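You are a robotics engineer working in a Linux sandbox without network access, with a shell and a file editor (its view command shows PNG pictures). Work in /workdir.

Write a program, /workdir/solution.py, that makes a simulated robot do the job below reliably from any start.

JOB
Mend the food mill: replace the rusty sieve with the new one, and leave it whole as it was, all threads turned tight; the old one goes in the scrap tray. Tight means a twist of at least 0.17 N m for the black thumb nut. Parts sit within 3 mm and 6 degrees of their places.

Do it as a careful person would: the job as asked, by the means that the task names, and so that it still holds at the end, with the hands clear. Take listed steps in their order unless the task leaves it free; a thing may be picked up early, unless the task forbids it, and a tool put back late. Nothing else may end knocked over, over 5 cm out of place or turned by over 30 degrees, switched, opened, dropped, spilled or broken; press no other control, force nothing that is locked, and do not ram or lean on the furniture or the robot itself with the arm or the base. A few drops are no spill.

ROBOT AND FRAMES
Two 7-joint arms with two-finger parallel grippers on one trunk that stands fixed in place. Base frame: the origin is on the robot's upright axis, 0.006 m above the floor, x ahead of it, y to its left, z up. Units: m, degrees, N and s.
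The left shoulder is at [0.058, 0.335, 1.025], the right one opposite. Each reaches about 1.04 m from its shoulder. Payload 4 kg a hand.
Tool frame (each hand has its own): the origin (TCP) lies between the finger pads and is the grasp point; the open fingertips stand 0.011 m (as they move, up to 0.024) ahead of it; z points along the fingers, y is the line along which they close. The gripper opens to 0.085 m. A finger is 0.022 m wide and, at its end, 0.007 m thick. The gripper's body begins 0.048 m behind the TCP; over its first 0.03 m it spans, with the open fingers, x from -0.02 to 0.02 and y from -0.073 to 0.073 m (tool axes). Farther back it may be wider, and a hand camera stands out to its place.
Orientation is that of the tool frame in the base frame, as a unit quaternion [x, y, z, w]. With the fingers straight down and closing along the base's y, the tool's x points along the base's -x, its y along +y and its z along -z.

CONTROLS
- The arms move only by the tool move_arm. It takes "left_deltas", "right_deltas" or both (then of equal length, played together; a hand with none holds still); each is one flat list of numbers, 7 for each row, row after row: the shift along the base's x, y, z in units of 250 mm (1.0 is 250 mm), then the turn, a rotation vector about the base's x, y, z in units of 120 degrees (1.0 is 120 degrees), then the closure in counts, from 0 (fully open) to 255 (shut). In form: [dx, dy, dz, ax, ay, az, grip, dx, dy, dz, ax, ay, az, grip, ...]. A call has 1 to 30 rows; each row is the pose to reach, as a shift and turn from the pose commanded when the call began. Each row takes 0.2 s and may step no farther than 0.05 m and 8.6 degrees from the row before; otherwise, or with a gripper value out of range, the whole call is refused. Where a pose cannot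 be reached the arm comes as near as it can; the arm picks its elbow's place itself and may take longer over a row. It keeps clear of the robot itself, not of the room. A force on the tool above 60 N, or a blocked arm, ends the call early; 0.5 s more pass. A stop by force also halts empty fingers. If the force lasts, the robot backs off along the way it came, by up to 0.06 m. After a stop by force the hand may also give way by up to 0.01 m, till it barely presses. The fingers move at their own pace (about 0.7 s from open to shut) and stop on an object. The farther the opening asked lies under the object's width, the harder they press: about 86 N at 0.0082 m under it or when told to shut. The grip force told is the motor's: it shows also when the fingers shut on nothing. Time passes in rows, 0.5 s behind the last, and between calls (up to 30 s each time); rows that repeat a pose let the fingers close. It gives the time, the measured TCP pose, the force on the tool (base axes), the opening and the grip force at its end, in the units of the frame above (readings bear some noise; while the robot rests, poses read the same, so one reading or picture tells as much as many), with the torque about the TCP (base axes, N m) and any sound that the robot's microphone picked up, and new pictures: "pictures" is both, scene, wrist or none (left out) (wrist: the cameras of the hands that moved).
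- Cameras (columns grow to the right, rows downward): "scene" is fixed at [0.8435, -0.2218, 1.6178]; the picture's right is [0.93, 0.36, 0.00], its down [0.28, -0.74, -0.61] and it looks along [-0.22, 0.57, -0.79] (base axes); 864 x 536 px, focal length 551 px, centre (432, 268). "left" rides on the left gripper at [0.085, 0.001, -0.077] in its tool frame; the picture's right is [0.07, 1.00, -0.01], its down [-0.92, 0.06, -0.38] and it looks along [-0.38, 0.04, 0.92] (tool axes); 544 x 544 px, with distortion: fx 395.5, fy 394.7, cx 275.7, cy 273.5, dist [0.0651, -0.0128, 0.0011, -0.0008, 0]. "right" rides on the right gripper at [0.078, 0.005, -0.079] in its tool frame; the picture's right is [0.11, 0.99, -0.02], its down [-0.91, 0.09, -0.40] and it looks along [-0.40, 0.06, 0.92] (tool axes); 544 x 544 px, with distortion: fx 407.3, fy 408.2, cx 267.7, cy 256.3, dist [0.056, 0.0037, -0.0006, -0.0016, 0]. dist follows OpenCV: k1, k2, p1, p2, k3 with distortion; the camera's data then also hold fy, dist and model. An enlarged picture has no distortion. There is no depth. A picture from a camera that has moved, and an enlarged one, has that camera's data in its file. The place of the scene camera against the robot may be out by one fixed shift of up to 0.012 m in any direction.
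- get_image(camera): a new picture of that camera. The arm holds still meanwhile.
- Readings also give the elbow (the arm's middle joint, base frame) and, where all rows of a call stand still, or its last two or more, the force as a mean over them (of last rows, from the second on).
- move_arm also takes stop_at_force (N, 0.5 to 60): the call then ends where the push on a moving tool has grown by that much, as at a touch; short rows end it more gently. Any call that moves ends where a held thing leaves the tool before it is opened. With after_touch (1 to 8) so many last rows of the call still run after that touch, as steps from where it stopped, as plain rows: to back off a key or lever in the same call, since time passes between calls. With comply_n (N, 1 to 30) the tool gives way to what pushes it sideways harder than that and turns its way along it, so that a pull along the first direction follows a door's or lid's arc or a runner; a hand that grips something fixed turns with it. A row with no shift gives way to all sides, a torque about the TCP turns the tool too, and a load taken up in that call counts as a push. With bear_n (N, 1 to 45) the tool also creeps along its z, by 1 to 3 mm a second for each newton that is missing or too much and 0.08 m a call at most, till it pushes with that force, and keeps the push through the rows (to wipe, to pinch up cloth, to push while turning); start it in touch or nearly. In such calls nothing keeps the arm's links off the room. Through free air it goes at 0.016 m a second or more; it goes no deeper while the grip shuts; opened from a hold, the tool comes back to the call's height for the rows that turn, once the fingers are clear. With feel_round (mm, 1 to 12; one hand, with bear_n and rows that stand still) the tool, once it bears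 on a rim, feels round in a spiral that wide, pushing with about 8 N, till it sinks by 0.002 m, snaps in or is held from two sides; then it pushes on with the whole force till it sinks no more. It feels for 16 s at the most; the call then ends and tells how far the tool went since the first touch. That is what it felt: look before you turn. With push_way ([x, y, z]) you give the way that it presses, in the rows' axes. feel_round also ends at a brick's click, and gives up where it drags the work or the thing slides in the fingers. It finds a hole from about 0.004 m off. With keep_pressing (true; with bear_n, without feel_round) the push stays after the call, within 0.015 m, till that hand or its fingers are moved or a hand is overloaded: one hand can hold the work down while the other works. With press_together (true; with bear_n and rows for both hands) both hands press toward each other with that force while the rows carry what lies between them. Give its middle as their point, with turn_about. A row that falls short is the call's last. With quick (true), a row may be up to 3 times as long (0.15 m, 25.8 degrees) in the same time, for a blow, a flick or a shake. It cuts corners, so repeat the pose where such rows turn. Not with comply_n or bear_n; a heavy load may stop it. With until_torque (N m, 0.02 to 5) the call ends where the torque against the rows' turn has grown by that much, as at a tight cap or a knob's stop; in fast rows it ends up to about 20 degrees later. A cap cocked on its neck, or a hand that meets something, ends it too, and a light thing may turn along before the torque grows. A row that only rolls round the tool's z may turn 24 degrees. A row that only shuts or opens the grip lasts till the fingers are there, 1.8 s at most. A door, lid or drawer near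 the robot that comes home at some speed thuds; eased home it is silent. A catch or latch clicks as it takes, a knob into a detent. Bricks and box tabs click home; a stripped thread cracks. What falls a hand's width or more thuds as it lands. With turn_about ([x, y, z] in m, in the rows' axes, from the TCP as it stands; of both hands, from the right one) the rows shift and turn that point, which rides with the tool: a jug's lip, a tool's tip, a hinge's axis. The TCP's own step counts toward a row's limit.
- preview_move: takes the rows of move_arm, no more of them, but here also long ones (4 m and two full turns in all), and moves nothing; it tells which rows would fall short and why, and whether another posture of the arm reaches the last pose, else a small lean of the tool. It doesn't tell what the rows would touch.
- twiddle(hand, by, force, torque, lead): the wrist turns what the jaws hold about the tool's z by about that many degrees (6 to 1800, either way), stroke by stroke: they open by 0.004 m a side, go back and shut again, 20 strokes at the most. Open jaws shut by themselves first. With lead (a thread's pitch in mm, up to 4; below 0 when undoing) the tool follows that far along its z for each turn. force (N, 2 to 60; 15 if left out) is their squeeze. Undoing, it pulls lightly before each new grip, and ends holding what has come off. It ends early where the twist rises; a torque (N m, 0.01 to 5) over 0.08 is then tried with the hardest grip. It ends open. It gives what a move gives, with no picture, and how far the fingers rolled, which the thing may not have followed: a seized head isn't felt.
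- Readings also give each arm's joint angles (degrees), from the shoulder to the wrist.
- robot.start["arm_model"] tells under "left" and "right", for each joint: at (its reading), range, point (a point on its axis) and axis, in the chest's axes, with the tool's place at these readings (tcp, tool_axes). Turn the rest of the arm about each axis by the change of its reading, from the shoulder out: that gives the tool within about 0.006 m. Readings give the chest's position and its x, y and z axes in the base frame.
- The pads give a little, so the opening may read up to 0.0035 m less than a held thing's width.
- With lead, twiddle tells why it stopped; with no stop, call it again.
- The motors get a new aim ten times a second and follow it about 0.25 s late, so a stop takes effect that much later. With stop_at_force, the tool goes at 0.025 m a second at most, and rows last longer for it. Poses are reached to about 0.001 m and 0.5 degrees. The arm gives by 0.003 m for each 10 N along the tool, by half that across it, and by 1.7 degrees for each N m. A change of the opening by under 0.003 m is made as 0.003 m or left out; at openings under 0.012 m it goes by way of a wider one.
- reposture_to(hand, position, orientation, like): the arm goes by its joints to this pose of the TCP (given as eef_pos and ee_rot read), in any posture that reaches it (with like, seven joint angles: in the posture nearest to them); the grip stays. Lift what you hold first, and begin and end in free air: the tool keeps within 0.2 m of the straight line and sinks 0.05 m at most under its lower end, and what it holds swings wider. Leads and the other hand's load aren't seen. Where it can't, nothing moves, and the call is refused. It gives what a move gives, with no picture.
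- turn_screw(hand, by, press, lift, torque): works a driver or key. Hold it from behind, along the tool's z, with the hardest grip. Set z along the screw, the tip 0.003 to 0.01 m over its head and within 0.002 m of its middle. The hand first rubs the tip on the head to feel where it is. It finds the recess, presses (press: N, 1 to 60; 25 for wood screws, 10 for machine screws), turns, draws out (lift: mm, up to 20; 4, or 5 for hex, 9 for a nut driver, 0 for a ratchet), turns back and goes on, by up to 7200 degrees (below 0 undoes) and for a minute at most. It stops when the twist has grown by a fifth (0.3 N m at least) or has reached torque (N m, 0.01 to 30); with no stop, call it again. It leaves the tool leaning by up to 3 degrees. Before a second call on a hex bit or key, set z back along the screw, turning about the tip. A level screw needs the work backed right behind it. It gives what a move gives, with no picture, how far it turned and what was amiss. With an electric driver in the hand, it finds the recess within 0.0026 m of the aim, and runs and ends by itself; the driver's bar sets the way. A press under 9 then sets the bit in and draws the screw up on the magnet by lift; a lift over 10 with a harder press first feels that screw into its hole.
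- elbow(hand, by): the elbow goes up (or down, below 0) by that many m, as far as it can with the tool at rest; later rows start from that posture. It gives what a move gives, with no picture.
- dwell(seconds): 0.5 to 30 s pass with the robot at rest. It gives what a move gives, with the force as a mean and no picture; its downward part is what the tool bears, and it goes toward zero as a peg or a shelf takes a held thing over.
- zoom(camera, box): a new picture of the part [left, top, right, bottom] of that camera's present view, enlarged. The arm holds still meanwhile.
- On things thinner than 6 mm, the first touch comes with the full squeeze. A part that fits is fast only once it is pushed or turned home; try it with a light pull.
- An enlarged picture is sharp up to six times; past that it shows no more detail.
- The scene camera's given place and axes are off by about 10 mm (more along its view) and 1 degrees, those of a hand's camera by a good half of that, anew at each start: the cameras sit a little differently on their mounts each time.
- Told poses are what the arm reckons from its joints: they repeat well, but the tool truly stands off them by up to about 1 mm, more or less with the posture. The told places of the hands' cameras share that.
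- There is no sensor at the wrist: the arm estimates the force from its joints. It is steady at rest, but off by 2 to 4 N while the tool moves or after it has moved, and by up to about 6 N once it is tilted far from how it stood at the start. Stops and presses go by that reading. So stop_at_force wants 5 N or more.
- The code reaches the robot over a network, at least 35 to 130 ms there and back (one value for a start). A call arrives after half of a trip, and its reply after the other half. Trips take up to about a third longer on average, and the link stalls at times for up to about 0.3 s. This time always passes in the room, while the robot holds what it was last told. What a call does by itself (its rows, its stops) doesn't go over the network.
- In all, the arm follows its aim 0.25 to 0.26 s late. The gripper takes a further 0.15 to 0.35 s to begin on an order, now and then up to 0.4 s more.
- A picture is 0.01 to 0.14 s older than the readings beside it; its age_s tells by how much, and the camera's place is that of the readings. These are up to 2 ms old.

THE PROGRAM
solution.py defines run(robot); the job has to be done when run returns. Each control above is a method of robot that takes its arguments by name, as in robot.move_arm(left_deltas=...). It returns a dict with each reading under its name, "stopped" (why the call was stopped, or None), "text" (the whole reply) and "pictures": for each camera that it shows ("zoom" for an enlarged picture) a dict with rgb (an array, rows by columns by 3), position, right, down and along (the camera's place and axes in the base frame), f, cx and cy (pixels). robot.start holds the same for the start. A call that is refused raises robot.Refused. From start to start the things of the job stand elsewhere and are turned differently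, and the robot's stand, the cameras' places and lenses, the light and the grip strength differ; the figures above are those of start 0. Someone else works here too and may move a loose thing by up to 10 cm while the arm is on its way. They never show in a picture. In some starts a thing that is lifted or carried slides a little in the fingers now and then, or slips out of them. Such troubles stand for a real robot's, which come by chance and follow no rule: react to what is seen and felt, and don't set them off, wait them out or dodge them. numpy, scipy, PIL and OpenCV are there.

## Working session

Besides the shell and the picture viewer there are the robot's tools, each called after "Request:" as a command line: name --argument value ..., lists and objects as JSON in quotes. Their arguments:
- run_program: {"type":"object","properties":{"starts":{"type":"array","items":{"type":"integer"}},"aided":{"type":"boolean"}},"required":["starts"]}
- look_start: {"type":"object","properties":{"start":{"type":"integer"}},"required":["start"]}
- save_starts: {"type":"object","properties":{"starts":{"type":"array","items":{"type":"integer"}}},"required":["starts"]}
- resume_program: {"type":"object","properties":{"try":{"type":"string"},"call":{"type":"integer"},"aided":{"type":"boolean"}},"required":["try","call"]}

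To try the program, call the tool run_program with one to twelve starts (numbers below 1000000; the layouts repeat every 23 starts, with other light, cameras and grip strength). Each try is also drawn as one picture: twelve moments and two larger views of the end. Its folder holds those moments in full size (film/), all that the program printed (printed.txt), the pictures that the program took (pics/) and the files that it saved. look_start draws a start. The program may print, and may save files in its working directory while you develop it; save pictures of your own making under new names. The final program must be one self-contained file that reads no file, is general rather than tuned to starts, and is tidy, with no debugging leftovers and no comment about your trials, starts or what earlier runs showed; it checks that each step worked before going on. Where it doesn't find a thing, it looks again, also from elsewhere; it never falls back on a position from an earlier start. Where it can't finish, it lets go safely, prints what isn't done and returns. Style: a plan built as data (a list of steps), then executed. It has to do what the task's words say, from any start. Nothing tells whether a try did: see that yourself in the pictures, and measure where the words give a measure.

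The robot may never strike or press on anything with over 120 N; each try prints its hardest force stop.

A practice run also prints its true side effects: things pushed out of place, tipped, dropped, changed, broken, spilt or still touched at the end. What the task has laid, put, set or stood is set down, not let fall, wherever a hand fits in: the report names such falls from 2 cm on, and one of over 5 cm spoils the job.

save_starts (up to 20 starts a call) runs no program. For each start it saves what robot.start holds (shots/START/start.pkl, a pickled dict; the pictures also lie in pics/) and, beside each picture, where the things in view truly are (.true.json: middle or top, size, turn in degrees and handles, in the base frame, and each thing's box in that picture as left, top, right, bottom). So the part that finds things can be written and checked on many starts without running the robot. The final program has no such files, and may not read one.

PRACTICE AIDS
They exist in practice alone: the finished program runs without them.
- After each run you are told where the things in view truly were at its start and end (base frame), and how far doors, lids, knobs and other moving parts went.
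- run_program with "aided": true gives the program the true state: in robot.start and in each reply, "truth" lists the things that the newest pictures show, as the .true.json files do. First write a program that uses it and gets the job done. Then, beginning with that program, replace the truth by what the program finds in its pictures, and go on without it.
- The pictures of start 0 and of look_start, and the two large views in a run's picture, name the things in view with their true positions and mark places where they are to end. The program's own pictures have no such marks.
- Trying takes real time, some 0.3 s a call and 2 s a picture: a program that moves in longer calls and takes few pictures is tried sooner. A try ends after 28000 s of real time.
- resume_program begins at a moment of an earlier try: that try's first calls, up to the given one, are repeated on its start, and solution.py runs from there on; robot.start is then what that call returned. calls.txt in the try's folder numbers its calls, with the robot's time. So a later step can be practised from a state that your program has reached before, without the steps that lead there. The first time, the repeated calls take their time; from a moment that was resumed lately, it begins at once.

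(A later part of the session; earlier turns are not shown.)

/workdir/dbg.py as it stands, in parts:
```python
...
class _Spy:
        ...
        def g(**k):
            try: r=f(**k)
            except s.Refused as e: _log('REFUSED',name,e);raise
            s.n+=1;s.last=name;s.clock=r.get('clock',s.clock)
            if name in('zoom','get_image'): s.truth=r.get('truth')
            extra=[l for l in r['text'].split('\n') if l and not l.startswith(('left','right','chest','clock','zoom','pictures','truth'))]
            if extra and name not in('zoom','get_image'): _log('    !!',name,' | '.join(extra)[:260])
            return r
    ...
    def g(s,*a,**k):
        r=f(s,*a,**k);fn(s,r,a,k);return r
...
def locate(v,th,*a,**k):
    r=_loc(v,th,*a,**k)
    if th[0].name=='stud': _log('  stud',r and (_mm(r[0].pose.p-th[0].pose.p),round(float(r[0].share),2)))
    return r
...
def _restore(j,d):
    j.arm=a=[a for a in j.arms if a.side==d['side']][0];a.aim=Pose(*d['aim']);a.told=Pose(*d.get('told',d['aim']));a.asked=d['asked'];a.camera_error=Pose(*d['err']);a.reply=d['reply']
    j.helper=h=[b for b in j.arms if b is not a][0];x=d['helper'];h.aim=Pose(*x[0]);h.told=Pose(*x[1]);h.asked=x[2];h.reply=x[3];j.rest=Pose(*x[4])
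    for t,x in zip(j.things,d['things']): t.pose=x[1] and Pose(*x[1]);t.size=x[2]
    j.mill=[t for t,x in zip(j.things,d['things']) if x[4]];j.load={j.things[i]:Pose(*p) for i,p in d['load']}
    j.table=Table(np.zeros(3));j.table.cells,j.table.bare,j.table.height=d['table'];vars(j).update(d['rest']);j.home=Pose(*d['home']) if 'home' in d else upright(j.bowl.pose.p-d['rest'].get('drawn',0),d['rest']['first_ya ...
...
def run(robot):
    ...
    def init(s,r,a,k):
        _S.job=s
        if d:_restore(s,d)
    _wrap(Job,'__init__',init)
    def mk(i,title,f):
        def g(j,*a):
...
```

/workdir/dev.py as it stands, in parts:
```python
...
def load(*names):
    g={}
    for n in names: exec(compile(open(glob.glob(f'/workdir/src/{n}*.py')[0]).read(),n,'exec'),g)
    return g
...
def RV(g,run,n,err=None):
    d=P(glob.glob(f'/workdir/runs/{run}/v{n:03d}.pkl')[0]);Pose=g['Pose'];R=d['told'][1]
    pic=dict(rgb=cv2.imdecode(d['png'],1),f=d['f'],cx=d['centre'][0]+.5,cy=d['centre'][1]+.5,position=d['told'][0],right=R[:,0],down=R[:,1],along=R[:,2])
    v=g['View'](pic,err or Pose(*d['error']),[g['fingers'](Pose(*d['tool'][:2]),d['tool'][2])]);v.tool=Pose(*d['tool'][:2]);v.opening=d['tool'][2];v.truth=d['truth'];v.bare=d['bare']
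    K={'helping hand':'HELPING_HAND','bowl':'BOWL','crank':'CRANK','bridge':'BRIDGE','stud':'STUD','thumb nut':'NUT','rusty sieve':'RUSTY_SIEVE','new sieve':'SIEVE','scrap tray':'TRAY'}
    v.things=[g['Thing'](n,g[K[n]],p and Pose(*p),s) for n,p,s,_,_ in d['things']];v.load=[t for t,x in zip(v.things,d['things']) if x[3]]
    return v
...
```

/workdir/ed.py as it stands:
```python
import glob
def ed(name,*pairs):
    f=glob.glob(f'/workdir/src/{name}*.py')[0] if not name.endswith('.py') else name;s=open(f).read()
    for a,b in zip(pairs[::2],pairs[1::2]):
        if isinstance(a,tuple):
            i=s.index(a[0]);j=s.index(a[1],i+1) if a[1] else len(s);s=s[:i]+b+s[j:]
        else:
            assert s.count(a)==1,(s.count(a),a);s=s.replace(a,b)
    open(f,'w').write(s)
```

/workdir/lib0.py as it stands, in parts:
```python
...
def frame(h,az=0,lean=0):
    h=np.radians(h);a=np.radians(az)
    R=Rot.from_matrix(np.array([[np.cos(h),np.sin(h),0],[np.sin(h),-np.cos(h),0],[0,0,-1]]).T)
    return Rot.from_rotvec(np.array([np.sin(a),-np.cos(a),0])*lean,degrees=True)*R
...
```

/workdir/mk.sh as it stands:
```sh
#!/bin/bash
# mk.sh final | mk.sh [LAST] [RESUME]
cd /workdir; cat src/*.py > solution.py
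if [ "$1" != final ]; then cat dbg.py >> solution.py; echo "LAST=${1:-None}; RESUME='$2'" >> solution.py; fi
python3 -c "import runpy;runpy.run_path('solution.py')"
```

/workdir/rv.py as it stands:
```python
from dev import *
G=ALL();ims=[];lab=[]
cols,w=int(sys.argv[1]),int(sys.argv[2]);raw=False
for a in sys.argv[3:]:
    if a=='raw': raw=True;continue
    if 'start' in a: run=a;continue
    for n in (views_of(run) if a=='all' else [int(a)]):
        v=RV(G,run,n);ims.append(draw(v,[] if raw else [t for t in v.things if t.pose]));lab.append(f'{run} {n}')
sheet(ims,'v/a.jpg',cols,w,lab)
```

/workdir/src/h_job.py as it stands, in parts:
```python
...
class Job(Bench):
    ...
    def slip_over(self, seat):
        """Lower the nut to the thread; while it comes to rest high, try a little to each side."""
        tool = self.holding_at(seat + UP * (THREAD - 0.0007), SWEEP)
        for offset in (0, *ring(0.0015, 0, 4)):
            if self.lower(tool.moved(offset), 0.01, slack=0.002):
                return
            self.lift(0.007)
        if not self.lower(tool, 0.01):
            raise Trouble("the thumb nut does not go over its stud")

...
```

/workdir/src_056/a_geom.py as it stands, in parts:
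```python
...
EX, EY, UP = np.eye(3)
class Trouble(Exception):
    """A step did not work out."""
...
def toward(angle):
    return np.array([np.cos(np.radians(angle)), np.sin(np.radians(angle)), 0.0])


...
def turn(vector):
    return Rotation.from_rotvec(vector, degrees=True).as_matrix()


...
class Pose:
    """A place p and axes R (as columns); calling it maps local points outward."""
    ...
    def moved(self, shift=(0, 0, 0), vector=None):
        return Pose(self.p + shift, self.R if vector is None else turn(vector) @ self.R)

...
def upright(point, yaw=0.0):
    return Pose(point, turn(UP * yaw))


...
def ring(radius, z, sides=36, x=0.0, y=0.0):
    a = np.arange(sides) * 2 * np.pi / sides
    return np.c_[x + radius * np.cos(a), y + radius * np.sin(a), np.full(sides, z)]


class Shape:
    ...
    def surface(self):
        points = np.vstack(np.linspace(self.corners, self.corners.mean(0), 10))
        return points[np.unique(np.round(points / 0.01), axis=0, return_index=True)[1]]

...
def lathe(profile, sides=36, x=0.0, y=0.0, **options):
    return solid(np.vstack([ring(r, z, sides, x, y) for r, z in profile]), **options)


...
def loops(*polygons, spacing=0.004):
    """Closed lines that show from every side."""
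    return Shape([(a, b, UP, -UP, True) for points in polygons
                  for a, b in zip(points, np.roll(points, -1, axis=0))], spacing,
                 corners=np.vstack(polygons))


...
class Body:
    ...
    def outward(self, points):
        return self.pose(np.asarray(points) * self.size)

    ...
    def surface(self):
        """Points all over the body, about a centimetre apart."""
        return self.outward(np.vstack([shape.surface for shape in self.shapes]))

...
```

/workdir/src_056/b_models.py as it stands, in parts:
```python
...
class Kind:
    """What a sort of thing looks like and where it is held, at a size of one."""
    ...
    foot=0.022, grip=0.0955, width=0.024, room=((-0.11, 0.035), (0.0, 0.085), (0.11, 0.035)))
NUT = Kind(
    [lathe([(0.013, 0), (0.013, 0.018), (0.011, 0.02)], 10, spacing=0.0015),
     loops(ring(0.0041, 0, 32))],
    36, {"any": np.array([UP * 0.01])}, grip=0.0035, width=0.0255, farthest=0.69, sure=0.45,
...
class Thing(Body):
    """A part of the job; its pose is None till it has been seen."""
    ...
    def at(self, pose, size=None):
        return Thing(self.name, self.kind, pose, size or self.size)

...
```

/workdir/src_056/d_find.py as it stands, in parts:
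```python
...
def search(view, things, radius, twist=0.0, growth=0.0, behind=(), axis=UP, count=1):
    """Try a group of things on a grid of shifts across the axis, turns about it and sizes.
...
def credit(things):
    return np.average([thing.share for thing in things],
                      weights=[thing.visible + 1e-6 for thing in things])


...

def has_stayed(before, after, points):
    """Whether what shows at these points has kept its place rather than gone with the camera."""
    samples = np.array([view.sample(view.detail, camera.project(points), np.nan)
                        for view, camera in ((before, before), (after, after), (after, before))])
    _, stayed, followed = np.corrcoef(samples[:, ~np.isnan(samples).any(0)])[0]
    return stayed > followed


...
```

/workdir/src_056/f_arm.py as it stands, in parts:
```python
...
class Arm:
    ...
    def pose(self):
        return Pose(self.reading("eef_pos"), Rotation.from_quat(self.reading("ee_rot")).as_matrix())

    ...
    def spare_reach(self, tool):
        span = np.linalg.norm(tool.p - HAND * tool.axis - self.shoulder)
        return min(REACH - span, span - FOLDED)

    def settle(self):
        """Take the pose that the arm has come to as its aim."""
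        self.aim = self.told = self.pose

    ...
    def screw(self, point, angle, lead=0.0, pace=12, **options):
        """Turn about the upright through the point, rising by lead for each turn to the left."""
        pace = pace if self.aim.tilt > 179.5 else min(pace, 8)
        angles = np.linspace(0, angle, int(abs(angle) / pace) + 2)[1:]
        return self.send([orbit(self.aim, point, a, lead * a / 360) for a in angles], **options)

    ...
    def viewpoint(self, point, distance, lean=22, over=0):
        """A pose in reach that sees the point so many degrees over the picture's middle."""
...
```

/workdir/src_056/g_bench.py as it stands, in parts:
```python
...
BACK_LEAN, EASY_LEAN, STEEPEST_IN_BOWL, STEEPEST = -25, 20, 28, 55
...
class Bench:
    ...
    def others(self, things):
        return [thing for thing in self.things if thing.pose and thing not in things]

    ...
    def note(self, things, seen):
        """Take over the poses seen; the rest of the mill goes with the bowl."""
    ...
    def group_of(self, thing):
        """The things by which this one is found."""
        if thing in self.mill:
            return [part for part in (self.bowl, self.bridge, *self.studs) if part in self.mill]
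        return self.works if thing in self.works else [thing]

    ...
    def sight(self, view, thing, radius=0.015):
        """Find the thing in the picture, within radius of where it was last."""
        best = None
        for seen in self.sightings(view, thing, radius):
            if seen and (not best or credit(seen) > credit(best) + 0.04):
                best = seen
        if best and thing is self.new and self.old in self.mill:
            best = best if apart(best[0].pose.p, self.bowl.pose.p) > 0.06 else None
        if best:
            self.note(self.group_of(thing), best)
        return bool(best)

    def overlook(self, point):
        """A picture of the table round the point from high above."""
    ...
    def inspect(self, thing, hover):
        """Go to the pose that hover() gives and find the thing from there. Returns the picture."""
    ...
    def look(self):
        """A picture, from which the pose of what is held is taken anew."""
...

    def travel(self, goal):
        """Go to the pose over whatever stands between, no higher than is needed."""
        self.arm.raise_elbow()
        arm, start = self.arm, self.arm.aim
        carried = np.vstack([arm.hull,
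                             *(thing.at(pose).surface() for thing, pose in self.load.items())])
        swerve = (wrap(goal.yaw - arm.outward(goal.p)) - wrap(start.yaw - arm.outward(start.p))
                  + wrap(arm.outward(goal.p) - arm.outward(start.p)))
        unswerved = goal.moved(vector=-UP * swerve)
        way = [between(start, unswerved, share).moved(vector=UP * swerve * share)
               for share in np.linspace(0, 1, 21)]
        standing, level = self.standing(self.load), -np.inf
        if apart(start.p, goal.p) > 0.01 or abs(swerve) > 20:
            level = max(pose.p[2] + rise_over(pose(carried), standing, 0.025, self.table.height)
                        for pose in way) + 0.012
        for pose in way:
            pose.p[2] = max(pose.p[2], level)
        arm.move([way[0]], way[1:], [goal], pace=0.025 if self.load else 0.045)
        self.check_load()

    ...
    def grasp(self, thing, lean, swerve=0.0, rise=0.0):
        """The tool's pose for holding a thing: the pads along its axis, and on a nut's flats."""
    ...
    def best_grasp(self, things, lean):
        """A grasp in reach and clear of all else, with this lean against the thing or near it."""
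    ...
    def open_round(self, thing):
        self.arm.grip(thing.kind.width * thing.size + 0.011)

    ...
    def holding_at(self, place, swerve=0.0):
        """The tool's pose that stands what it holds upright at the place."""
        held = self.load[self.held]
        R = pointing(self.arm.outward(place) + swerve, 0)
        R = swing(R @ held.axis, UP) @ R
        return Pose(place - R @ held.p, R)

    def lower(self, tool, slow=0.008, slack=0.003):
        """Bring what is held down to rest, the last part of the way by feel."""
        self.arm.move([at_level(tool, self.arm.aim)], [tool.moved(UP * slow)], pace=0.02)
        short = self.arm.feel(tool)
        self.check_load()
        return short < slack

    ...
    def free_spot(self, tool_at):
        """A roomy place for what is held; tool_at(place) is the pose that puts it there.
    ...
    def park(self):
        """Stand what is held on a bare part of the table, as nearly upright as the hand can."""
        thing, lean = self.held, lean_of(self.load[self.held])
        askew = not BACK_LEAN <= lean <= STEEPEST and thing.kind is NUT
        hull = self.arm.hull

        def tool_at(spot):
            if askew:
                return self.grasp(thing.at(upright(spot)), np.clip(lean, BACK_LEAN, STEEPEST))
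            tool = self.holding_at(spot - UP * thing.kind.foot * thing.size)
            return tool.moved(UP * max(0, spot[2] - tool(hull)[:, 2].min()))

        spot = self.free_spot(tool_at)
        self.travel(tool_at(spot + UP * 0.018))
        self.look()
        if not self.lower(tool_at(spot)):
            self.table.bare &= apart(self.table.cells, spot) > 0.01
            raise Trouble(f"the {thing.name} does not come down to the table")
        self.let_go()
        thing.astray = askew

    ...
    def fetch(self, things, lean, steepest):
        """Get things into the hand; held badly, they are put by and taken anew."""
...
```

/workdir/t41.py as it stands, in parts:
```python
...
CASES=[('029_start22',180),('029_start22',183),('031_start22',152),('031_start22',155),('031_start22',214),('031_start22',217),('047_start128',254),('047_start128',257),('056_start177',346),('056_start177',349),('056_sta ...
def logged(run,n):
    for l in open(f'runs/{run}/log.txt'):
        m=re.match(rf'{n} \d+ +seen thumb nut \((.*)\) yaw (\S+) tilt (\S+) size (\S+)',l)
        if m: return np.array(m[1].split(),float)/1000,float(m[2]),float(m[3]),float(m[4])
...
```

View /workdir/v/a.jpg

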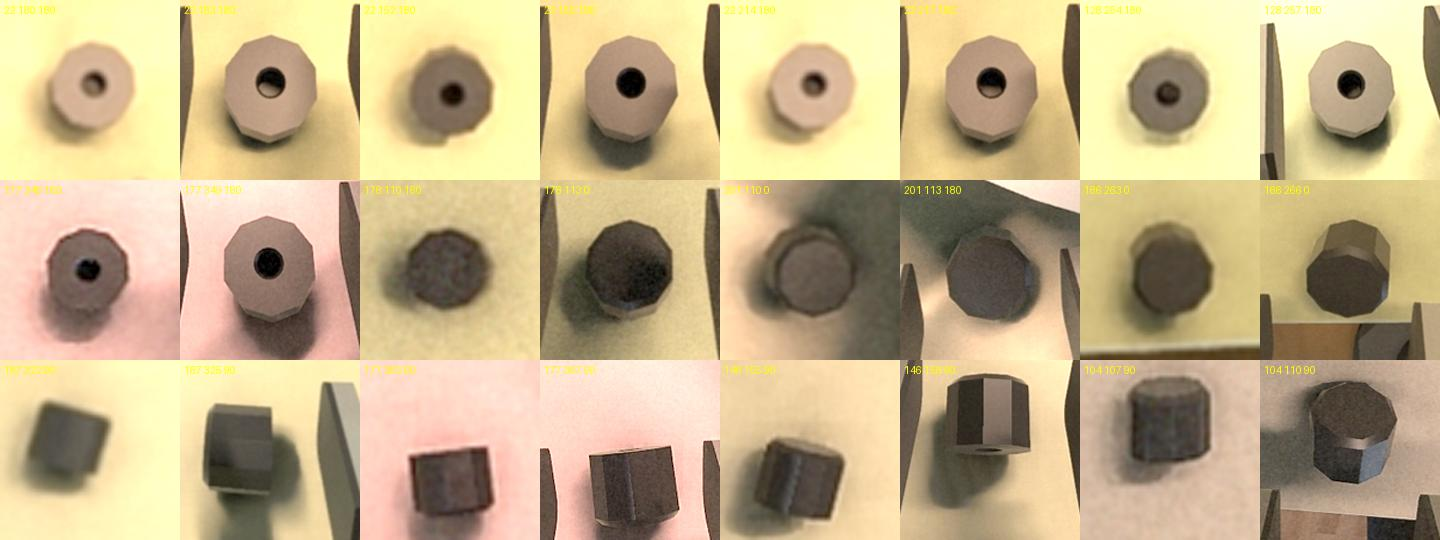

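```bash
cd /workdir && sed -n 120,128p runs/059_start201/calls.txt | cut -c1-330; awk '$1>=195 && $1<=232' runs/059_start202/log.txt | grep -v "seen stud\|seen bridge\| view" | sed 's/ Tz[-0-9.]*//; s/ r[0-9.]* F/ F/; s/  */ /g; s/ j\[.*//' | cut -c1-150
```

```text
120 308.8 s move_arm
121 310.3 s move_arm
122 313.5 s move_arm
123 315.2 s move_arm
124 316.8 s move_arm
125 318.5 s move_arm
126 325.2 s move_arm
127 331.8 s move_arm
128 334.0 s move_arm
195 457 grip 1 r p(429.5 -757.4 779.9) e(-0.3 0.2 -0.6) F[0, 1, -2] w85.3 g0
196 459 move 6 r p(396.7 -715.2 944.7) e(-0.6 -0.0 0.5) F[0, -1, -1] w85.3 g0
197 459 seen scrap tray (433.2 -762.3 717.3) yaw 40.2 tilt 0.0 size 0.955 share 0.92
197 459 STEP 9 lay the new sieve in the bowl real 1125 mem 304
198 460 grip 1 r p(396.9 -715.2 944.0) e(-0.4 -0.0 -0.2) F[0, -1, -1] w22.0 g0
199 463 move 6 r p(515.7 -596.6 809.0) e(-0.5 1.1 -0.2) F[0, 0, -2] w22.0 g0
200 463 seen new sieve (515.6 -602.1 717.3) yaw 0.0 tilt 0.0 size 0.940 share 0.58
201 465 move 3 r p(510.6 -599.1 772.7) e(-0.3 0.2 -0.5) F[0, 1, 0] w22.0 g0
202 467 feel 9 r p(510.4 -599.3 749.2) e(-0.5 0.0 -0.0) F[0, 1, 0] w22.0 g0
203 468 grip 1 r p(510.4 -599.3 749.2) e(-0.5 0.0 -0.0) F[0, 1, 0] w0.0 g28
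203 468 TROUBLE the fingers have missed the new sieve
204 469 grip 1 r p(510.4 -599.3 749.3) e(-0.5 0.0 0.1) F[0, 1, 0] w10.8 g0
205 471 move 4 r p(511.0 -599.4 779.2) e(0.1 -0.1 -0.0) F[0, 1, -2] w10.8 g0
205 471 STEP 9 lay the new sieve in the bowl real 1133 mem 304
206 472 grip 1 r p(510.6 -599.2 779.1) e(-0.3 0.1 -0.1) F[0, 1, -1] w22.0 g0
207 473 move 2 r p(509.9 -599.1 808.6) e(-1.0 0.2 -0.6) F[0, 1, -2] w22.0 g0
208 473 NOT SIGHTED new sieve
209 476 grip 1 r p(510.1 -599.1 809.3) e(-0.8 0.2 0.1) F[0, 0, -2] w85.3 g0
210 478 move 7 r p(472.0 -573.5 1058.7) e(-0.4 -0.4 -0.5) F[1, 0, -2] w85.3 g0
211 478 seen new sieve (473.8 -532.4 717.3) yaw 0.0 tilt 0.0 size 0.940 share 0.62
212 483 grip 1 r p(472.0 -573.5 1058.7) e(-0.4 -0.4 -0.5) F[1, 0, -1] w22.4 g0
213 485 move 7 r p(468.6 -529.7 808.6) e(-0.3 0.3 -0.6) F[0, 1, 1] w22.4 g0
214 485 seen new sieve (471.6 -533.9 718.8) yaw -0.0 tilt 0.1 size 0.940 share 0.82
215 488 move 2 r p(466.2 -531.3 774.2) e(-0.5 0.2 -0.5) F[-1, 1, 0] w22.4 g0
216 490 feel 9 r p(466.3 -531.6 750.0) e(-0.4 -0.1 -0.7) F[1, 0, 0] w22.4 g0
217 492 grip 1 r p(466.2 -531.6 749.9) e(-0.5 -0.1 -0.8) F[1, 0, 0] w10.8 g34
217 492 held new sieve (-3.3 -0.2 25.9) [ 0.343 0.001 -0.939]
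218 496 move 17 r p(644.2 -375.9 866.2) e(-0.8 0.4 -1.0) F[0, 1, 0] w10.8 g34
219 496 seen new sieve (650.1 -376.3 836.6) yaw 22.0 tilt 0.7 size 0.940 share 0.76
219 496 held new sieve (-2.6 -0.1 24.6) [ 0.347 -0.008 -0.938]
219 496 seen bowl (650.4 -376.5 717.3) yaw -32.7 tilt 0.0 size 0.940 share 0.73
220 500 move 8 r p(644.8 -376.7 778.0) e(0.5 -0.3 0.3) F[1, 0, 0] w10.8 g34
221 502 feel 5 r p(644.3 -376.1 768.8) e(0.0 0.3 3.1) F[-1, 1, 4] w10.8 g33
221 502 TROUBLE the new sieve does not go down to its seat
222 503 move 4 r p(644.2 -376.4 796.4) e(-0.1 -0.0 0.7) F[0, 1, -1] w10.8 g33
222 503 STEP 9 lay the new sieve in the bowl real 1166 mem 304
223 504 move 4 r p(644.3 -375.7 866.4) e(0.0 0.7 0.7) F[-1, 1, -1] w10.8 g34
224 504 seen new sieve (649.7 -376.3 836.7) yaw 22.0 tilt 0.2 size 0.940 share 0.67
224 504 held new sieve (-3.2 0.6 24.5) [ 0.348 -0.012 -0.937]
224 504 seen bowl (649.9 -376.7 717.3) yaw -32.7 tilt 0.0 size 0.940 share 0.84
225 508 move 8 r p(643.9 -375.8 777.8) e(-0.5 0.2 0.0) F[0, 0, 0] w10.8 g34
226 509 feel 5 r p(644.6 -375.4 768.7) e(0.2 0.6 2.9) F[-1, 1, 3] w10.8 g34
227 510 grip 1 r p(644.5 -375.5 766.7) e(0.1 0.5 0.9) F[1, 0, -1] w22.8 g0
228 512 move 4 r p(644.0 -375.5 796.3) e(-0.4 0.5 0.5) F[1, 1, -2] w22.8 g0
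229 514 move 6 r p(602.7 -369.8 859.2) e(-0.5 0.4 -0.1) F[0, -1, -1] w22.8 g0
230 514 seen new sieve (650.8 -375.8 739.0) yaw 21.8 tilt 0.3 size 0.940 share 0.79
230 514 STEP 10 put back the crank, bridge and paddle real 1179 mem 304
231 515 grip 1 r p(603.0 -369.6 859.4) e(-0.2 0.6 0.1) F[1, -1, -2] w33.6 g0
232 518 move 8 r p(793.5 -156.0 873.0) e(-0.3 0.9 -0.8) F[0, 0, -1] w33.6 g0
```

```bash
cd /workdir && cat > t42.py <<'E'
import glob,re,numpy as np,collections,sys
S=collections.defaultdict(list)
for d in sorted(glob.glob('runs/05[679]*')):
    prev=None
    for l in open(d+'/log.txt'):
        w=l.split()
        if ' STEP ' in l: step=int(w[3])
        m=re.search(r'feel \d+ . p\(\S+ \S+ (\S+)\) e\(\S+ \S+ (\S+)\).*F\[.*, (-?\d+)\].* g(\d+)',l)
        if m: S[step,int(m[4])>8].append((float(m[2]),int(m[3]),'stopped' in prev))
        prev=l
for k in sorted(S):
    a=np.array(S[k],float);print(k,len(a),'ez',np.percentile(a[:,0],[0,50,90,100]).round(1),'Fz',np.percentile(a[:,1],[0,50,100]),'stops',a[:,2].sum())
E
python3 t42.py; grep -h "seen bowl" runs/059_start202/log.txt | head -1;  for d in runs/05[679]*; do echo -n "${d#*start}:$(grep -h -m1 'seen bowl' $d/log.txt | awk '{print $7,$13}') "; done
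```

```text
(1, False) 31 ez [-1.1 -0.3  0.2  0.4] Fz [-2.  0.  3.] stops 0.0
(3, False) 31 ez [-1.2 -0.1  0.2  0.7] Fz [-7.  0.  7.] stops 0.0
(4, False) 34 ez [-1.1 -0.2  0.3  1. ] Fz [-1.   0.5  3. ] stops 0.0
(4, True) 32 ez [-0.5  0.4  1.   3.5] Fz [-1.   1.5  5. ] stops 1.0
(5, False) 30 ez [-1.1 -0.2  0.6  0.9] Fz [-1.  0.  2.] stops 0.0
(5, True) 30 ez [-0.8  0.4  1.   2.2] Fz [-2.  1.  5.] stops 0.0
(7, False) 30 ez [-1.1 -0.3  0.3  0.6] Fz [-2.  0.  3.] stops 0.0
(7, True) 30 ez [-1.  -0.2  0.4  1.4] Fz [-4. -1.  2.] stops 0.0
(8, False) 31 ez [-1.  -0.3  0.3  1. ] Fz [-1.  1.  2.] stops 0.0
(8, True) 30 ez [-0.4  0.6  1.1  2.5] Fz [-2.  1.  5.] stops 0.0
(9, False) 31 ez [-1.2 -0.1  0.3  0.6] Fz [-2.  0.  3.] stops 0.0
(9, True) 31 ez [-0.4  0.4  1.2  3.1] Fz [-1.  1.  5.] stops 0.0
(10, False) 31 ez [-0.9 -0.2  0.4  0.6] Fz [-2.  0.  4.] stops 0.0
(10, True) 30 ez [-0.2  0.2  0.7  1.5] Fz [-4. -1.  3.] stops 0.0
(12, False) 30 ez [-1.1 -0.2  0.2  0.5] Fz [-7.   0.5  6. ] stops 0.0
(13, False) 31 ez [-1.  -0.2  0.3  0.8] Fz [-3.  0.  2.] stops 0.0
(13, True) 30 ez [-1.3  0.1  1.   1.7] Fz [-4.  0.  5.] stops 1.0
(14, False) 35 ez [-1.6 -0.2  0.2  1. ] Fz [-2.  1.  3.] stops 0.0
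(14, True) 39 ez [-0.5  0.1  1.4  4.3] Fz [-4.  1.  8.] stops 4.0
(16, False) 30 ez [-1.  -0.2  0.4  0.9] Fz [-2.  0.  2.] stops 0.0
(17, False) 2 ez [0.1 0.2 0.4 0.4] Fz [0.  0.5 1. ] stops 0.0
10 41   seen bowl (649.0 -375.9 717.3) yaw -93.7 tilt 0.0 size 0.940 share 0.85
172:715.3) 0.968 173:719.9) 0.948 174:725.9) 0.951 175:710.5) 0.968 176:718.0) 0.949 177:728.3) 0.977 178:717.5) 0.991 179:716.3) 0.927 180:724.5) 0.953 181:713.3) 0.957 182:719.3) 0.938 183:712.9) 0.994 184:714.4) 0.928 185:713.6) 0.960 186:714.2) 0.975 187:728.2) 0.934 188:716.5) 0.961 189:720.0) 0.939 190:711.2) 0.972 194:712.9) 0.979 191:716.4) 0.943 192:722.1) 0.995 193:729.1) 0.937 195:715.5) 0.970 196:720.9) 0.952 197:724.9) 0.946 198:710.2) 0.966 199:716.9) 0.944 200:730.7) 0.967 201:716.0) 0.991 202:717.3) 0.940 
```

```bash
cd /workdir && grep -l "out of reach" runs/0[45]*/printed.txt; cp -r src src_059 && python3 - <<'E'
from ed import ed
ed('b_', '''NUT = Kind(
    [lathe([(0.013, 0), (0.013, 0.018), (0.011, 0.02)], 10, spacing=0.0015),
     loops(ring(0.0041, 0, 32))],''', '''HOLE = Kind([loops(ring(0.0041, 0, 32))], 0, {})
NUT = Kind(
    [lathe([(0.013, 0), (0.013, 0.018), (0.011, 0.02)], 10, spacing=0.0015), *HOLE.shapes],''')
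ed('d_', '''def has_stayed(''', '''def end_up(view, nut):
    """The pose of a nut that stands on one end: it is upside down if its hole shows on top."""
    flipped = nut.pose * Pose(UP * 0.02 * nut.size, turn(EX * 180))
    erect, inverted = sorted((nut.pose, flipped), key=lambda pose: pose.tilt)
    return inverted if locate(view, [Thing("hole", HOLE, inverted, nut.size)], 0.002) else erect


def has_stayed(''')
ed('f_', '''    def settle(self):''', '''    def in_reach(self, tool):
        """The pose, with the fingers leaning outward just as far as the arm's length asks."""
        axis = toward(self.outward(tool.p) - 90)
        leaning = (tool.moved(vector=axis * lean) for lean in range(0, 31, 2))
        return next((pose for pose in leaning if self.spare_reach(pose) > -0.005), tool)

    def settle(self):''')
ed('g_', '''            self.note(self.group_of(thing), best)
        return bool(best)''', '''            self.note(self.group_of(thing), best)
            if best[0].kind is NUT and thing.astray and thing.period == NUT.period:
                thing.pose = end_up(view, thing)
        return bool(best)''',
'''        carried = np.vstack([arm.hull,
                             *(thing.at(pose).surface() for thing, pose in self.load.items())])
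''', '',
'''        arm, start = self.arm, self.arm.aim
        swerve''', '''        arm, start, carried = self.arm, self.arm.aim, self.carried()
        swerve''',
'''    def travel(self, goal):''', '''    def carried(self):
        """Points all over the hand and what it holds, in the tool's frame."""
        return np.vstack([self.arm.hull,
                          *(thing.at(pose).surface() for thing, pose in self.load.items())])

    def travel(self, goal):''',
'''        for pose in way:
            pose.p[2] = max(pose.p[2], level)
''', '''        way = [arm.in_reach(pose.moved(UP * max(0, level - pose.p[2]))) for pose in way]
''',
'slow=0.008, slack=0.003', 'slow=0.008, slack=0.0045',
('        hull = self.arm.hull\n\n        def tool_at','        if not self.lower(tool_at(spot))'), '''        carried = self.carried()

        def tool_at(spot):
            if askew:
                tool = self.grasp(thing.at(upright(spot)), np.clip(lean, BACK_LEAN, STEEPEST))
            else:
                tool = self.holding_at(spot - UP * thing.kind.foot * thing.size)
            return tool.moved(UP * max(0, spot[2] - tool(carried)[:, 2].min()))

        spot = self.free_spot(tool_at)
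        self.travel(tool_at(spot + UP * 0.018))
        self.look()
        carried = self.carried()
''')
ed('h_', '''        if not self.lower(tool, 0.01):
''', '''        if not self.lower(tool, 0.01, slack=0.003):
''')
E
cat > t43.py <<'E'
from t41 import *
import glob
def share(v,p,tilt,size):
    inv=Pose(p+UP*0.02*size*(tilt<90),turn(EX*180));HOLE.sure=0.0
    r=locate(v,[Thing('hole',HOLE,inv,size)],0.002);return r[0].share if r else 0
for run,n in CASES[:16]:
    v=RV(G,run,n);p,yaw,tilt,size=logged(run,n);print(run[9:],n,tilt,'%.2f'%share(v,p,tilt,size),end=' | ')
S=[]
for d in sorted(glob.glob('runs/05[679]*')):
    for l in open(d+'/log.txt'):
        if 'seen thumb nut' in l and 'tilt 0.0' in l:
            n=int(l.split()[0]);v=RV(G,d[5:],n)
            if v.load: continue
            p,yaw,tilt,size=logged(d[5:],n);S.append(round(share(v,p,tilt,size),2))
print(len(S),np.sort(S)[::-1][:25])
E
python3 t43.py
```

```text
runs/043_start128/printed.txt
runs/047_start128/printed.txt
runs/051_start164/printed.txt
runs/053_start162/printed.txt
runs/059_start201/printed.txt
22 180 180.0 1.00 | 22 183 180.0 1.00 | 22 152 180.0 1.00 | 22 155 180.0 1.00 | 22 214 180.0 1.00 | 22 217 180.0 1.00 | 128 254 180.0 1.00 | 128 257 180.0 1.00 | 177 346 180.0 1.00 | 177 349 180.0 1.00 | 178 110 180.0 0.22 | 178 113 0.0 0.09 | 201 110 0.0 0.25 | 201 113 180.0 0.03 | 186 263 0.0 0.12 | 186 266 0.0 0.16 | 15 [0.38 0.34 0.34 0.31 0.28 0.28 0.25 0.22 0.19 0.16 0.16 0.16 0.12 0.09
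 0.  ]
```

```bash
cd /workdir && python3 - <<'E'
from ed import ed
ed('d_', '''    return inverted if locate(view, [Thing("hole", HOLE, inverted, nut.size)], 0.002) else erect
''', '''    hole = locate(view, [Thing("hole", HOLE, inverted, nut.size)], 0.002)
    return inverted if hole and credit(hole) > 0.7 else erect
''')
ed('g_', '''        carried = self.carried()

        def tool_at''', '''        hull = self.carried() if askew else self.arm.hull

        def tool_at''', 'tool(carried)[:, 2]', 'tool(hull)[:, 2]', '''        self.look()
        carried = self.carried()
''', '''        self.look()
''')
E
awk 'length>100' src/*.py; grep -m1 "STEP 4" runs/059_start201/log.txt; ./mk.sh 7 059_start201/state4.pkl
```

```text
48 122 STEP 4 take off the first thumb nut real 148 mem 297
```

```bash
cd /workdir && python3 - <<'E'
import pickle,numpy as np
from ed import ed
ed('/workdir/dbg.py', "        if d:_restore(s,d)\n", "        if d:_restore(s,d)\n        if d and 'fresh' in d: s.arm.reply=robot.start;s.arm.settle();s.arm.asked=s.arm.opening;s.things[d['fresh']].astray=True\n")
d=pickle.load(open('runs/059_start201/state4.pkl','rb'));v=pickle.load(open('runs/059_start201/v110.pkl','rb'))
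d['things']=v['things'];d['n']=106;d['fresh']=5;print([(t[0],t[3],t[4]) for t in d['things']])
pickle.dump(d,open('runs/059_start201/stateX.pkl','wb'))
E
./mk.sh None 059_start201/stateX.pkl
```

```text
[('bowl', False, True), ('crank', False, True), ('bridge', False, True), ('stud', False, True), ('stud', False, True), ('thumb nut', False, False), ('thumb nut', False, True), ('rusty sieve', False, True), ('new sieve', False, False), ('scrap tray', False, False), ('helping hand', False, False)]
```

Request:
resume_program --try "059_start201" --call 106

```text
start 201: the program ran to its end; ended at 1156 s after 395 calls; force stops 0; side effects: none; picture: runs/060_start201/film.png
truly, at the start (base frame, m): food mill bowl middle [0.702, -0.395, 0.766], turned -126.0 degrees; new sieve middle [0.359, -0.778, 0.729], turned -70.0 degrees; mill paddle middle [0.669, -0.442, 0.781], turned -126.0 degrees; blue mill bridge middle [0.669, -0.442, 0.801], turned -126.0 degrees; black thumb nut middle [0.584, -0.38, 0.817], turned -126.0 degrees; black thumb nut middle [0.753, -0.503, 0.817], turned -31.0 degrees; mill crank middle [0.651, -0.466, 0.829], turned -126.0 degrees; rusty sieve middle [0.669, -0.442, 0.749], turned -126.0 degrees; scrap top [0.459, -0.569, 0.721], turned -125.0 degrees; scrap tray middle [0.459, -0.569, 0.728], turned -125.0 degrees
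truly, at the end (base frame, m): food mill bowl middle [0.703, -0.394, 0.766], turned -125.0 degrees; new sieve middle [0.669, -0.44, 0.749], turned -116.0 degrees; mill paddle middle [0.669, -0.441, 0.781], turned -125.0 degrees; blue mill bridge middle [0.669, -0.44, 0.801], turned -125.0 degrees; black thumb nut middle [0.584, -0.381, 0.816], turned 96.0 degrees; black thumb nut middle [0.756, -0.5, 0.816], turned -138.0 degrees; mill crank middle [0.652, -0.465, 0.829], turned -125.0 degrees; rusty sieve middle [0.458, -0.569, 0.733], turned -50.0 degrees; scrap top [0.459, -0.569, 0.721], turned -125.0 degrees; scrap tray middle [0.459, -0.569, 0.728], turned -125.0 degrees
Trouble: stopped in row 6 (right hand): the held thing left the tool; the commanded pose is now the measured one
Trouble: the crank does not turn
Trouble: the crank is not in its place in the mill
Trouble: the crank does not turn
The mill is mended.
```

```bash
cd /workdir && grep -E "STEP|TROUBLE|heard" runs/060_start201/log.txt | cut -c1-50 | tr '\n' '|'; echo; awk '/STEP 11/{f=1} /STEP 12/{f=0} f' runs/060_start201/log.txt | grep -E "seen crank|screw|seen bowl|TROUBLE|grip.* g[1-9]" | sed 's/ r[0-9.]* F/ F/; s/  */ /g; s/ j\[.*//' | cut -c1-120 | head -24
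```

```text
106 270 STEP 4 take off the first thumb nut real 0|137 337 STEP 5 take off the second thumb nut real |204 507 STEP 6 let go of the handle real 793 mem 2|206 513 STEP 7 lift out the crank, bridge and padd|214 529 TROUBLE stopped in row 6 (right hand): the|215 530 STEP 7 lift out the crank, bridge and padd|234 562 STEP 8 put the rusty sieve in the scrap tr|252 594 STEP 9 lay the new sieve in the bowl real |266 620 STEP 10 put back the crank, bridge and pad|278 644 STEP 11 turn the crank clear of the studs |280 645 STEP 12 hold the mill by its handle again |289 663 STEP 13 screw the second thumb nut tight r|345 827 STEP 14 screw the first thumb nut tight re|400 986 STEP 15 let go of the handle again real 19|402 992 STEP 16 turn the mill back as it stood rea|412 1010 STEP 17 turn the crank back as it stood r|441 1060 TROUBLE the crank does not turn|443 1062 STEP 17 turn the crank back as it stood r|455 1080 TROUBLE the crank is not in its place in |456 1083 STEP 17 turn the crank back as it stood r|484 1128 TROUBLE the crank does not turn|486 1131 STEP 17 turn the crank back as it stood r|498 1149 STEP 18 stand clear real 2231 mem 259|
280 645 seen bowl (682.0 -459.6 716.0) yaw -33.6 tilt 0.0 size 0.991 share 0.90
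280 645 seen crank (681.4 -460.5 716.0) yaw -47.6 tilt 0.0 size 0.991 share 0.83
```

```bash
cd /workdir && awk '/STEP 17/{f=1} /STEP 18/{f=0} f' runs/060_start201/log.txt | grep -E "seen crank|screw|seen bowl|TROUBLE|grip.* g[1-9]" | sed 's/ r[0-9.]* F/ F/; s/  */ /g; s/ j\[.*//; s/ tilt.*share//' | cut -c1-120 | head -22;  awk '/STEP 17/{f=1} /STEP 18/{f=0} f' runs/060_start201/log.txt | grep "seen crank" | awk '{printf "%s:%s(%s) ", $1,$9,$15}'; python3 rv.py 3 480 060_start201 $(awk '/STEP 17/{f=1} /STEP 18/{f=0} f' runs/060_start201/log.txt | grep " view" | awk '{print $1}' | sed -n '1p;2p;5p')
```

```text
416 1016 seen bowl (669.4 -440.4 716.0) yaw -124.7 0.98
416 1016 seen crank (669.0 -439.9 716.0) yaw -139.4 0.82
420 1025 grip 1 r p(669.6 -439.4 835.3) e(0.6 0.5 0.9) F[0, -2, 2] Tz0.14 w23.8 g46
421 1026 screw 4 r p(669.4 -439.6 835.4) e(0.4 0.3 1.0) F[0, -1, 1] Tz0.13 w23.8 g46
425 1031 seen bowl (669.5 -440.4 716.0) yaw -124.7 0.95
425 1031 seen crank (668.5 -440.8 716.0) yaw -138.6 0.72
429 1040 grip 1 r p(669.0 -439.9 835.5) e(0.5 0.9 1.1) F[1, 0, 2] Tz0.21 w23.8 g45
430 1041 screw 4 r p(669.0 -440.3 835.4) e(0.5 0.5 1.0) F[1, 0, 1] Tz0.09 w23.8 g44
434 1046 seen bowl (669.3 -440.2 716.0) yaw -124.7 0.93
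434 1046 seen crank (668.2 -440.7 716.0) yaw -111.4 0.84
438 1055 grip 1 r p(668.5 -440.5 835.5) e(0.3 0.2 1.1) F[1, 0, 3] Tz0.19 w23.8 g45
439 1056 screw 4 r p(668.2 -440.7 835.4) e(-0.0 0.0 1.0) F[1, 0, 3] Tz0.00 w23.8 g46
441 1060 TROUBLE the crank does not turn
446 1065 seen bowl (669.5 -440.1 716.0) yaw -124.7 0.95
446 1065 seen crank (668.2 -440.3 716.0) yaw -119.1 0.51
450 1074 grip 1 r p(668.6 -440.2 835.3) e(0.4 0.1 0.9) F[0, 0, 2] Tz0.12 w23.8 g46
451 1075 screw 2 r p(668.8 -440.0 835.3) e(0.6 0.3 0.9) F[1, -1, 3] Tz0.21 w23.8 g45
455 1080 seen bowl (669.4 -440.5 716.0) yaw -124.7 0.96
455 1080 TROUBLE the crank is not in its place in the mill
459 1086 seen bowl (669.5 -440.5 716.0) yaw -124.7 0.97
459 1086 seen crank (668.2 -440.8 716.0) yaw -119.7 0.51
463 1094 grip 1 r p(668.7 -440.0 835.4) e(0.5 0.8 1.0) F[0, 0, 3] Tz0.26 w23.0 g45
416:-139.4(0.82) 425:-138.6(0.72) 434:-111.4(0.84) 446:-119.1(0.51) 459:-119.7(0.51) 468:-137.2(0.88) 477:-137.5(0.77) 489:-113.2(0.85) 498:-122.6(0.59) 
```

View /workdir/v/a.jpg

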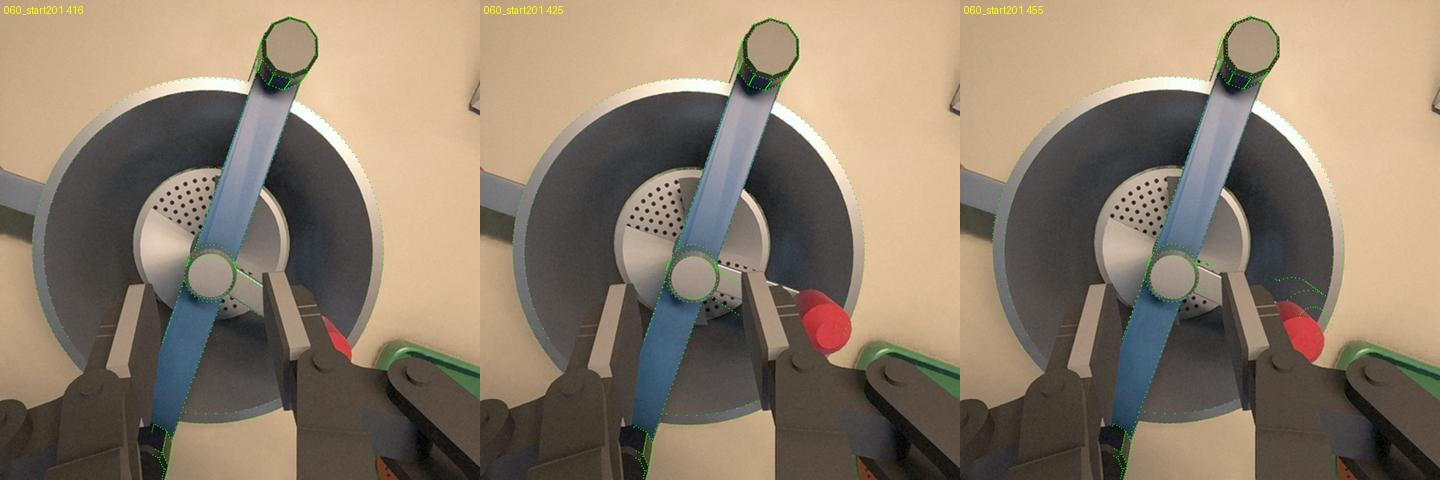

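```bash
cd /workdir && python3 - <<'E'
from ed import ed
ed('g_', ('    def find_near(self, things, lean):','    def fetch('), '''    def find_from(self, thing, hover):
        """Inspect a thing; if it is part of the mill, also see how it lies in there."""
        view = self.inspect(thing, hover)
        if thing in self.mill:
            seen = locate(view, [thing], 0.004, thing.period / 2, behind=self.others([thing]))
            if not seen:
                raise Trouble(f"the {thing.name} is not in its place in the mill")
            self.note([thing], seen)

    def find_near(self, things, lean):
        """Find things from just above them, with the fingers ready."""
        rise = UP * (0.03 if things[0].kind is NUT else 0.06)
        self.open_round(things[0])
        self.find_from(things[0], lambda: self.best_grasp(things, lean).moved(rise))

''')
ed('h_', '''        crank = self.crank
        for _ in range(3):
            self.find_near([crank], EASY_LEAN)
''', '''        crank = self.crank
        self.open_round(crank)
        for _ in range(3):
            self.find_from(crank, lambda: self.arm.viewpoint(crank.middle, 0.27, over=12))
''', '''            self.arm.screw(crank.middle, angle, pace=4)
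''', '''            self.arm.screw(crank.middle, angle, pace=4)
            crank.pose = crank.pose.moved(vector=UP * angle)
''')
E
./mk.sh None 060_start201/state17.pkl
```

```text
(no output)
```

Request:
resume_program --try "060_start201" --call 412

```text
start 201: the program ran to its end; ended at 1083 s after 61 calls; force stops 0; side effects: fm paddle was dropped, not set down; picture: runs/061_start201/film.png
truly, at the start (base frame, m): food mill bowl middle [0.702, -0.395, 0.766], turned -126.0 degrees; new sieve middle [0.359, -0.778, 0.729], turned -70.0 degrees; mill paddle middle [0.669, -0.442, 0.781], turned -126.0 degrees; blue mill bridge middle [0.669, -0.442, 0.801], turned -126.0 degrees; black thumb nut middle [0.584, -0.38, 0.817], turned -126.0 degrees; black thumb nut middle [0.753, -0.503, 0.817], turned -31.0 degrees; mill crank middle [0.651, -0.466, 0.829], turned -126.0 degrees; rusty sieve middle [0.669, -0.442, 0.749], turned -126.0 degrees; scrap top [0.459, -0.569, 0.721], turned -125.0 degrees; scrap tray middle [0.459, -0.569, 0.728], turned -125.0 degrees
truly, at the end (base frame, m): food mill bowl middle [0.631, -0.428, 0.766], turned -34.0 degrees; new sieve middle [0.359, -0.778, 0.729], turned -70.0 degrees; mill paddle middle [0.8, -0.302, 0.758], turned -20.0 degrees; blue mill bridge middle [0.8, -0.302, 0.777], turned -9.0 degrees; black thumb nut middle [0.598, -0.653, 0.727], turned 166.0 degrees; black thumb nut middle [0.728, -0.202, 0.727], turned -44.0 degrees; mill crank middle [0.828, -0.312, 0.806], turned -20.0 degrees; rusty sieve middle [0.68, -0.461, 0.749], turned -36.0 degrees; scrap tray middle [0.459, -0.569, 0.728], turned -125.0 degrees; leaflet middle [0.663, -0.866, 0.848], turned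 -128.0 degrees
Trouble: a place is out of reach
Trouble: a place is out of reach
Trouble: a place is out of reach
Trouble: a place is out of reach
Trouble: a place is out of reach
Trouble: a place is out of reach
Trouble: a place is out of reach
Trouble: a place is out of reach
Trouble: a place is out of reach
Trouble: a place is out of reach
Trouble: a place is out of reach
Trouble: a place is out of reach
Trouble: a place is out of reach
Trouble: a place is out of reach
Trouble: a place is out of reach
Trouble: a place is out of reach
Trouble: a place is out of reach
Trouble: a place is out of reach
Not done: turn the crank back as it stood; stand clear
```

```bash
cd /workdir && head -2 runs/060_start201/calls.txt; tail -1 runs/060_start201/calls.txt; tail -1 runs/061_start201/calls.txt; head -4 runs/061_start201/log.txt | cut -c1-170; awk '$1>=213 && $1<=222' runs/060_start201/log.txt | grep -v "seen stud\| view" | sed 's/ Tz[-0-9.]*//; s/ r[0-9.]* F/ F/; s/  */ /g; s/ j\[.*//' | cut -c1-120
```

```text
1 0.1 s get_image
2 9.9 s reposture_to
501 1156.2 s zoom
473 1082.8 s move_arm
412 1017 STEP 17 turn the crank back as it stood real 0 mem 109
413 1018     grip 1 r p(626.1 -444.2 896.3) e(2.5 -34.7 0.2) r169.8 F[1, 0, 0] Tz0.13 w35.9 g0 j[24, 74, 100, 71, -73, 100, -175]
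414 1019     elbow 0 r p(626.1 -444.2 896.2) e(0.0 0.0 0.0) r0.0 F[1, 0, 0] Tz0.13 w35.9 g0 j[24, 74, 100, 71, -72, 100, -175]
415 1020 TROUBLE a place is out of reach
213 527 move 5 r p(679.0 -455.8 877.3) e(-0.3 -0.5 0.5) F[1, 1, -2] w23.8 g79
214 529 !! move_arm stopped in row 6 (right hand): the held thing left the tool; the commanded pose is now the measured 
214 529 move 19 r p(686.4 -445.8 925.0) e(0.0 0.0 0.0) F[1, 0, 0] w0.0 g52
214 529 TROUBLE stopped in row 6 (right hand): the held thing left the tool; the commanded pose is now the measured one
215 530 grip 1 r p(686.3 -445.9 924.9) e(-0.1 -0.1 -0.1) F[1, 1, 0] w10.9 g0
215 530 STEP 7 lift out the crank, bridge and paddle real 819 mem 237
216 532 grip 1 r p(686.3 -445.9 924.9) e(-0.1 -0.1 -0.1) F[2, 1, 0] w34.7 g0
217 533 grip 1 r p(686.3 -445.9 924.9) e(-0.1 -0.1 -0.1) F[2, 1, 0] w85.0 g0
218 535 move 5 r p(699.3 -432.4 1054.3) e(0.2 0.4 0.5) F[2, 0, 0] w85.0 g0
219 535 seen crank (678.4 -455.1 727.3) yaw -57.6 tilt 13.8 size 0.991 share 0.75
219 535 seen bridge (684.6 -463.2 725.5) yaw -44.5 tilt 7.7 size 0.991 share 0.89
220 541 grip 1 r p(699.4 -432.4 1053.9) e(0.3 0.4 0.1) F[2, 1, 0] w34.7 g0
221 543 move 5 r p(698.9 -466.9 905.6) e(-0.5 -0.4 -0.1) F[1, 1, 0] w34.7 g0
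222 543 seen crank (677.9 -453.9 727.8) yaw -57.7 tilt 14.3 size 0.991 share 0.76
222 543 seen bridge (684.4 -462.8 725.6) yaw -44.8 tilt 7.9 size 0.991 share 0.85
```

```bash
cd /workdir && awk 'length>100' src/*.py; ./mk.sh None; cp -r src src_062
```

```text
(no output)
```

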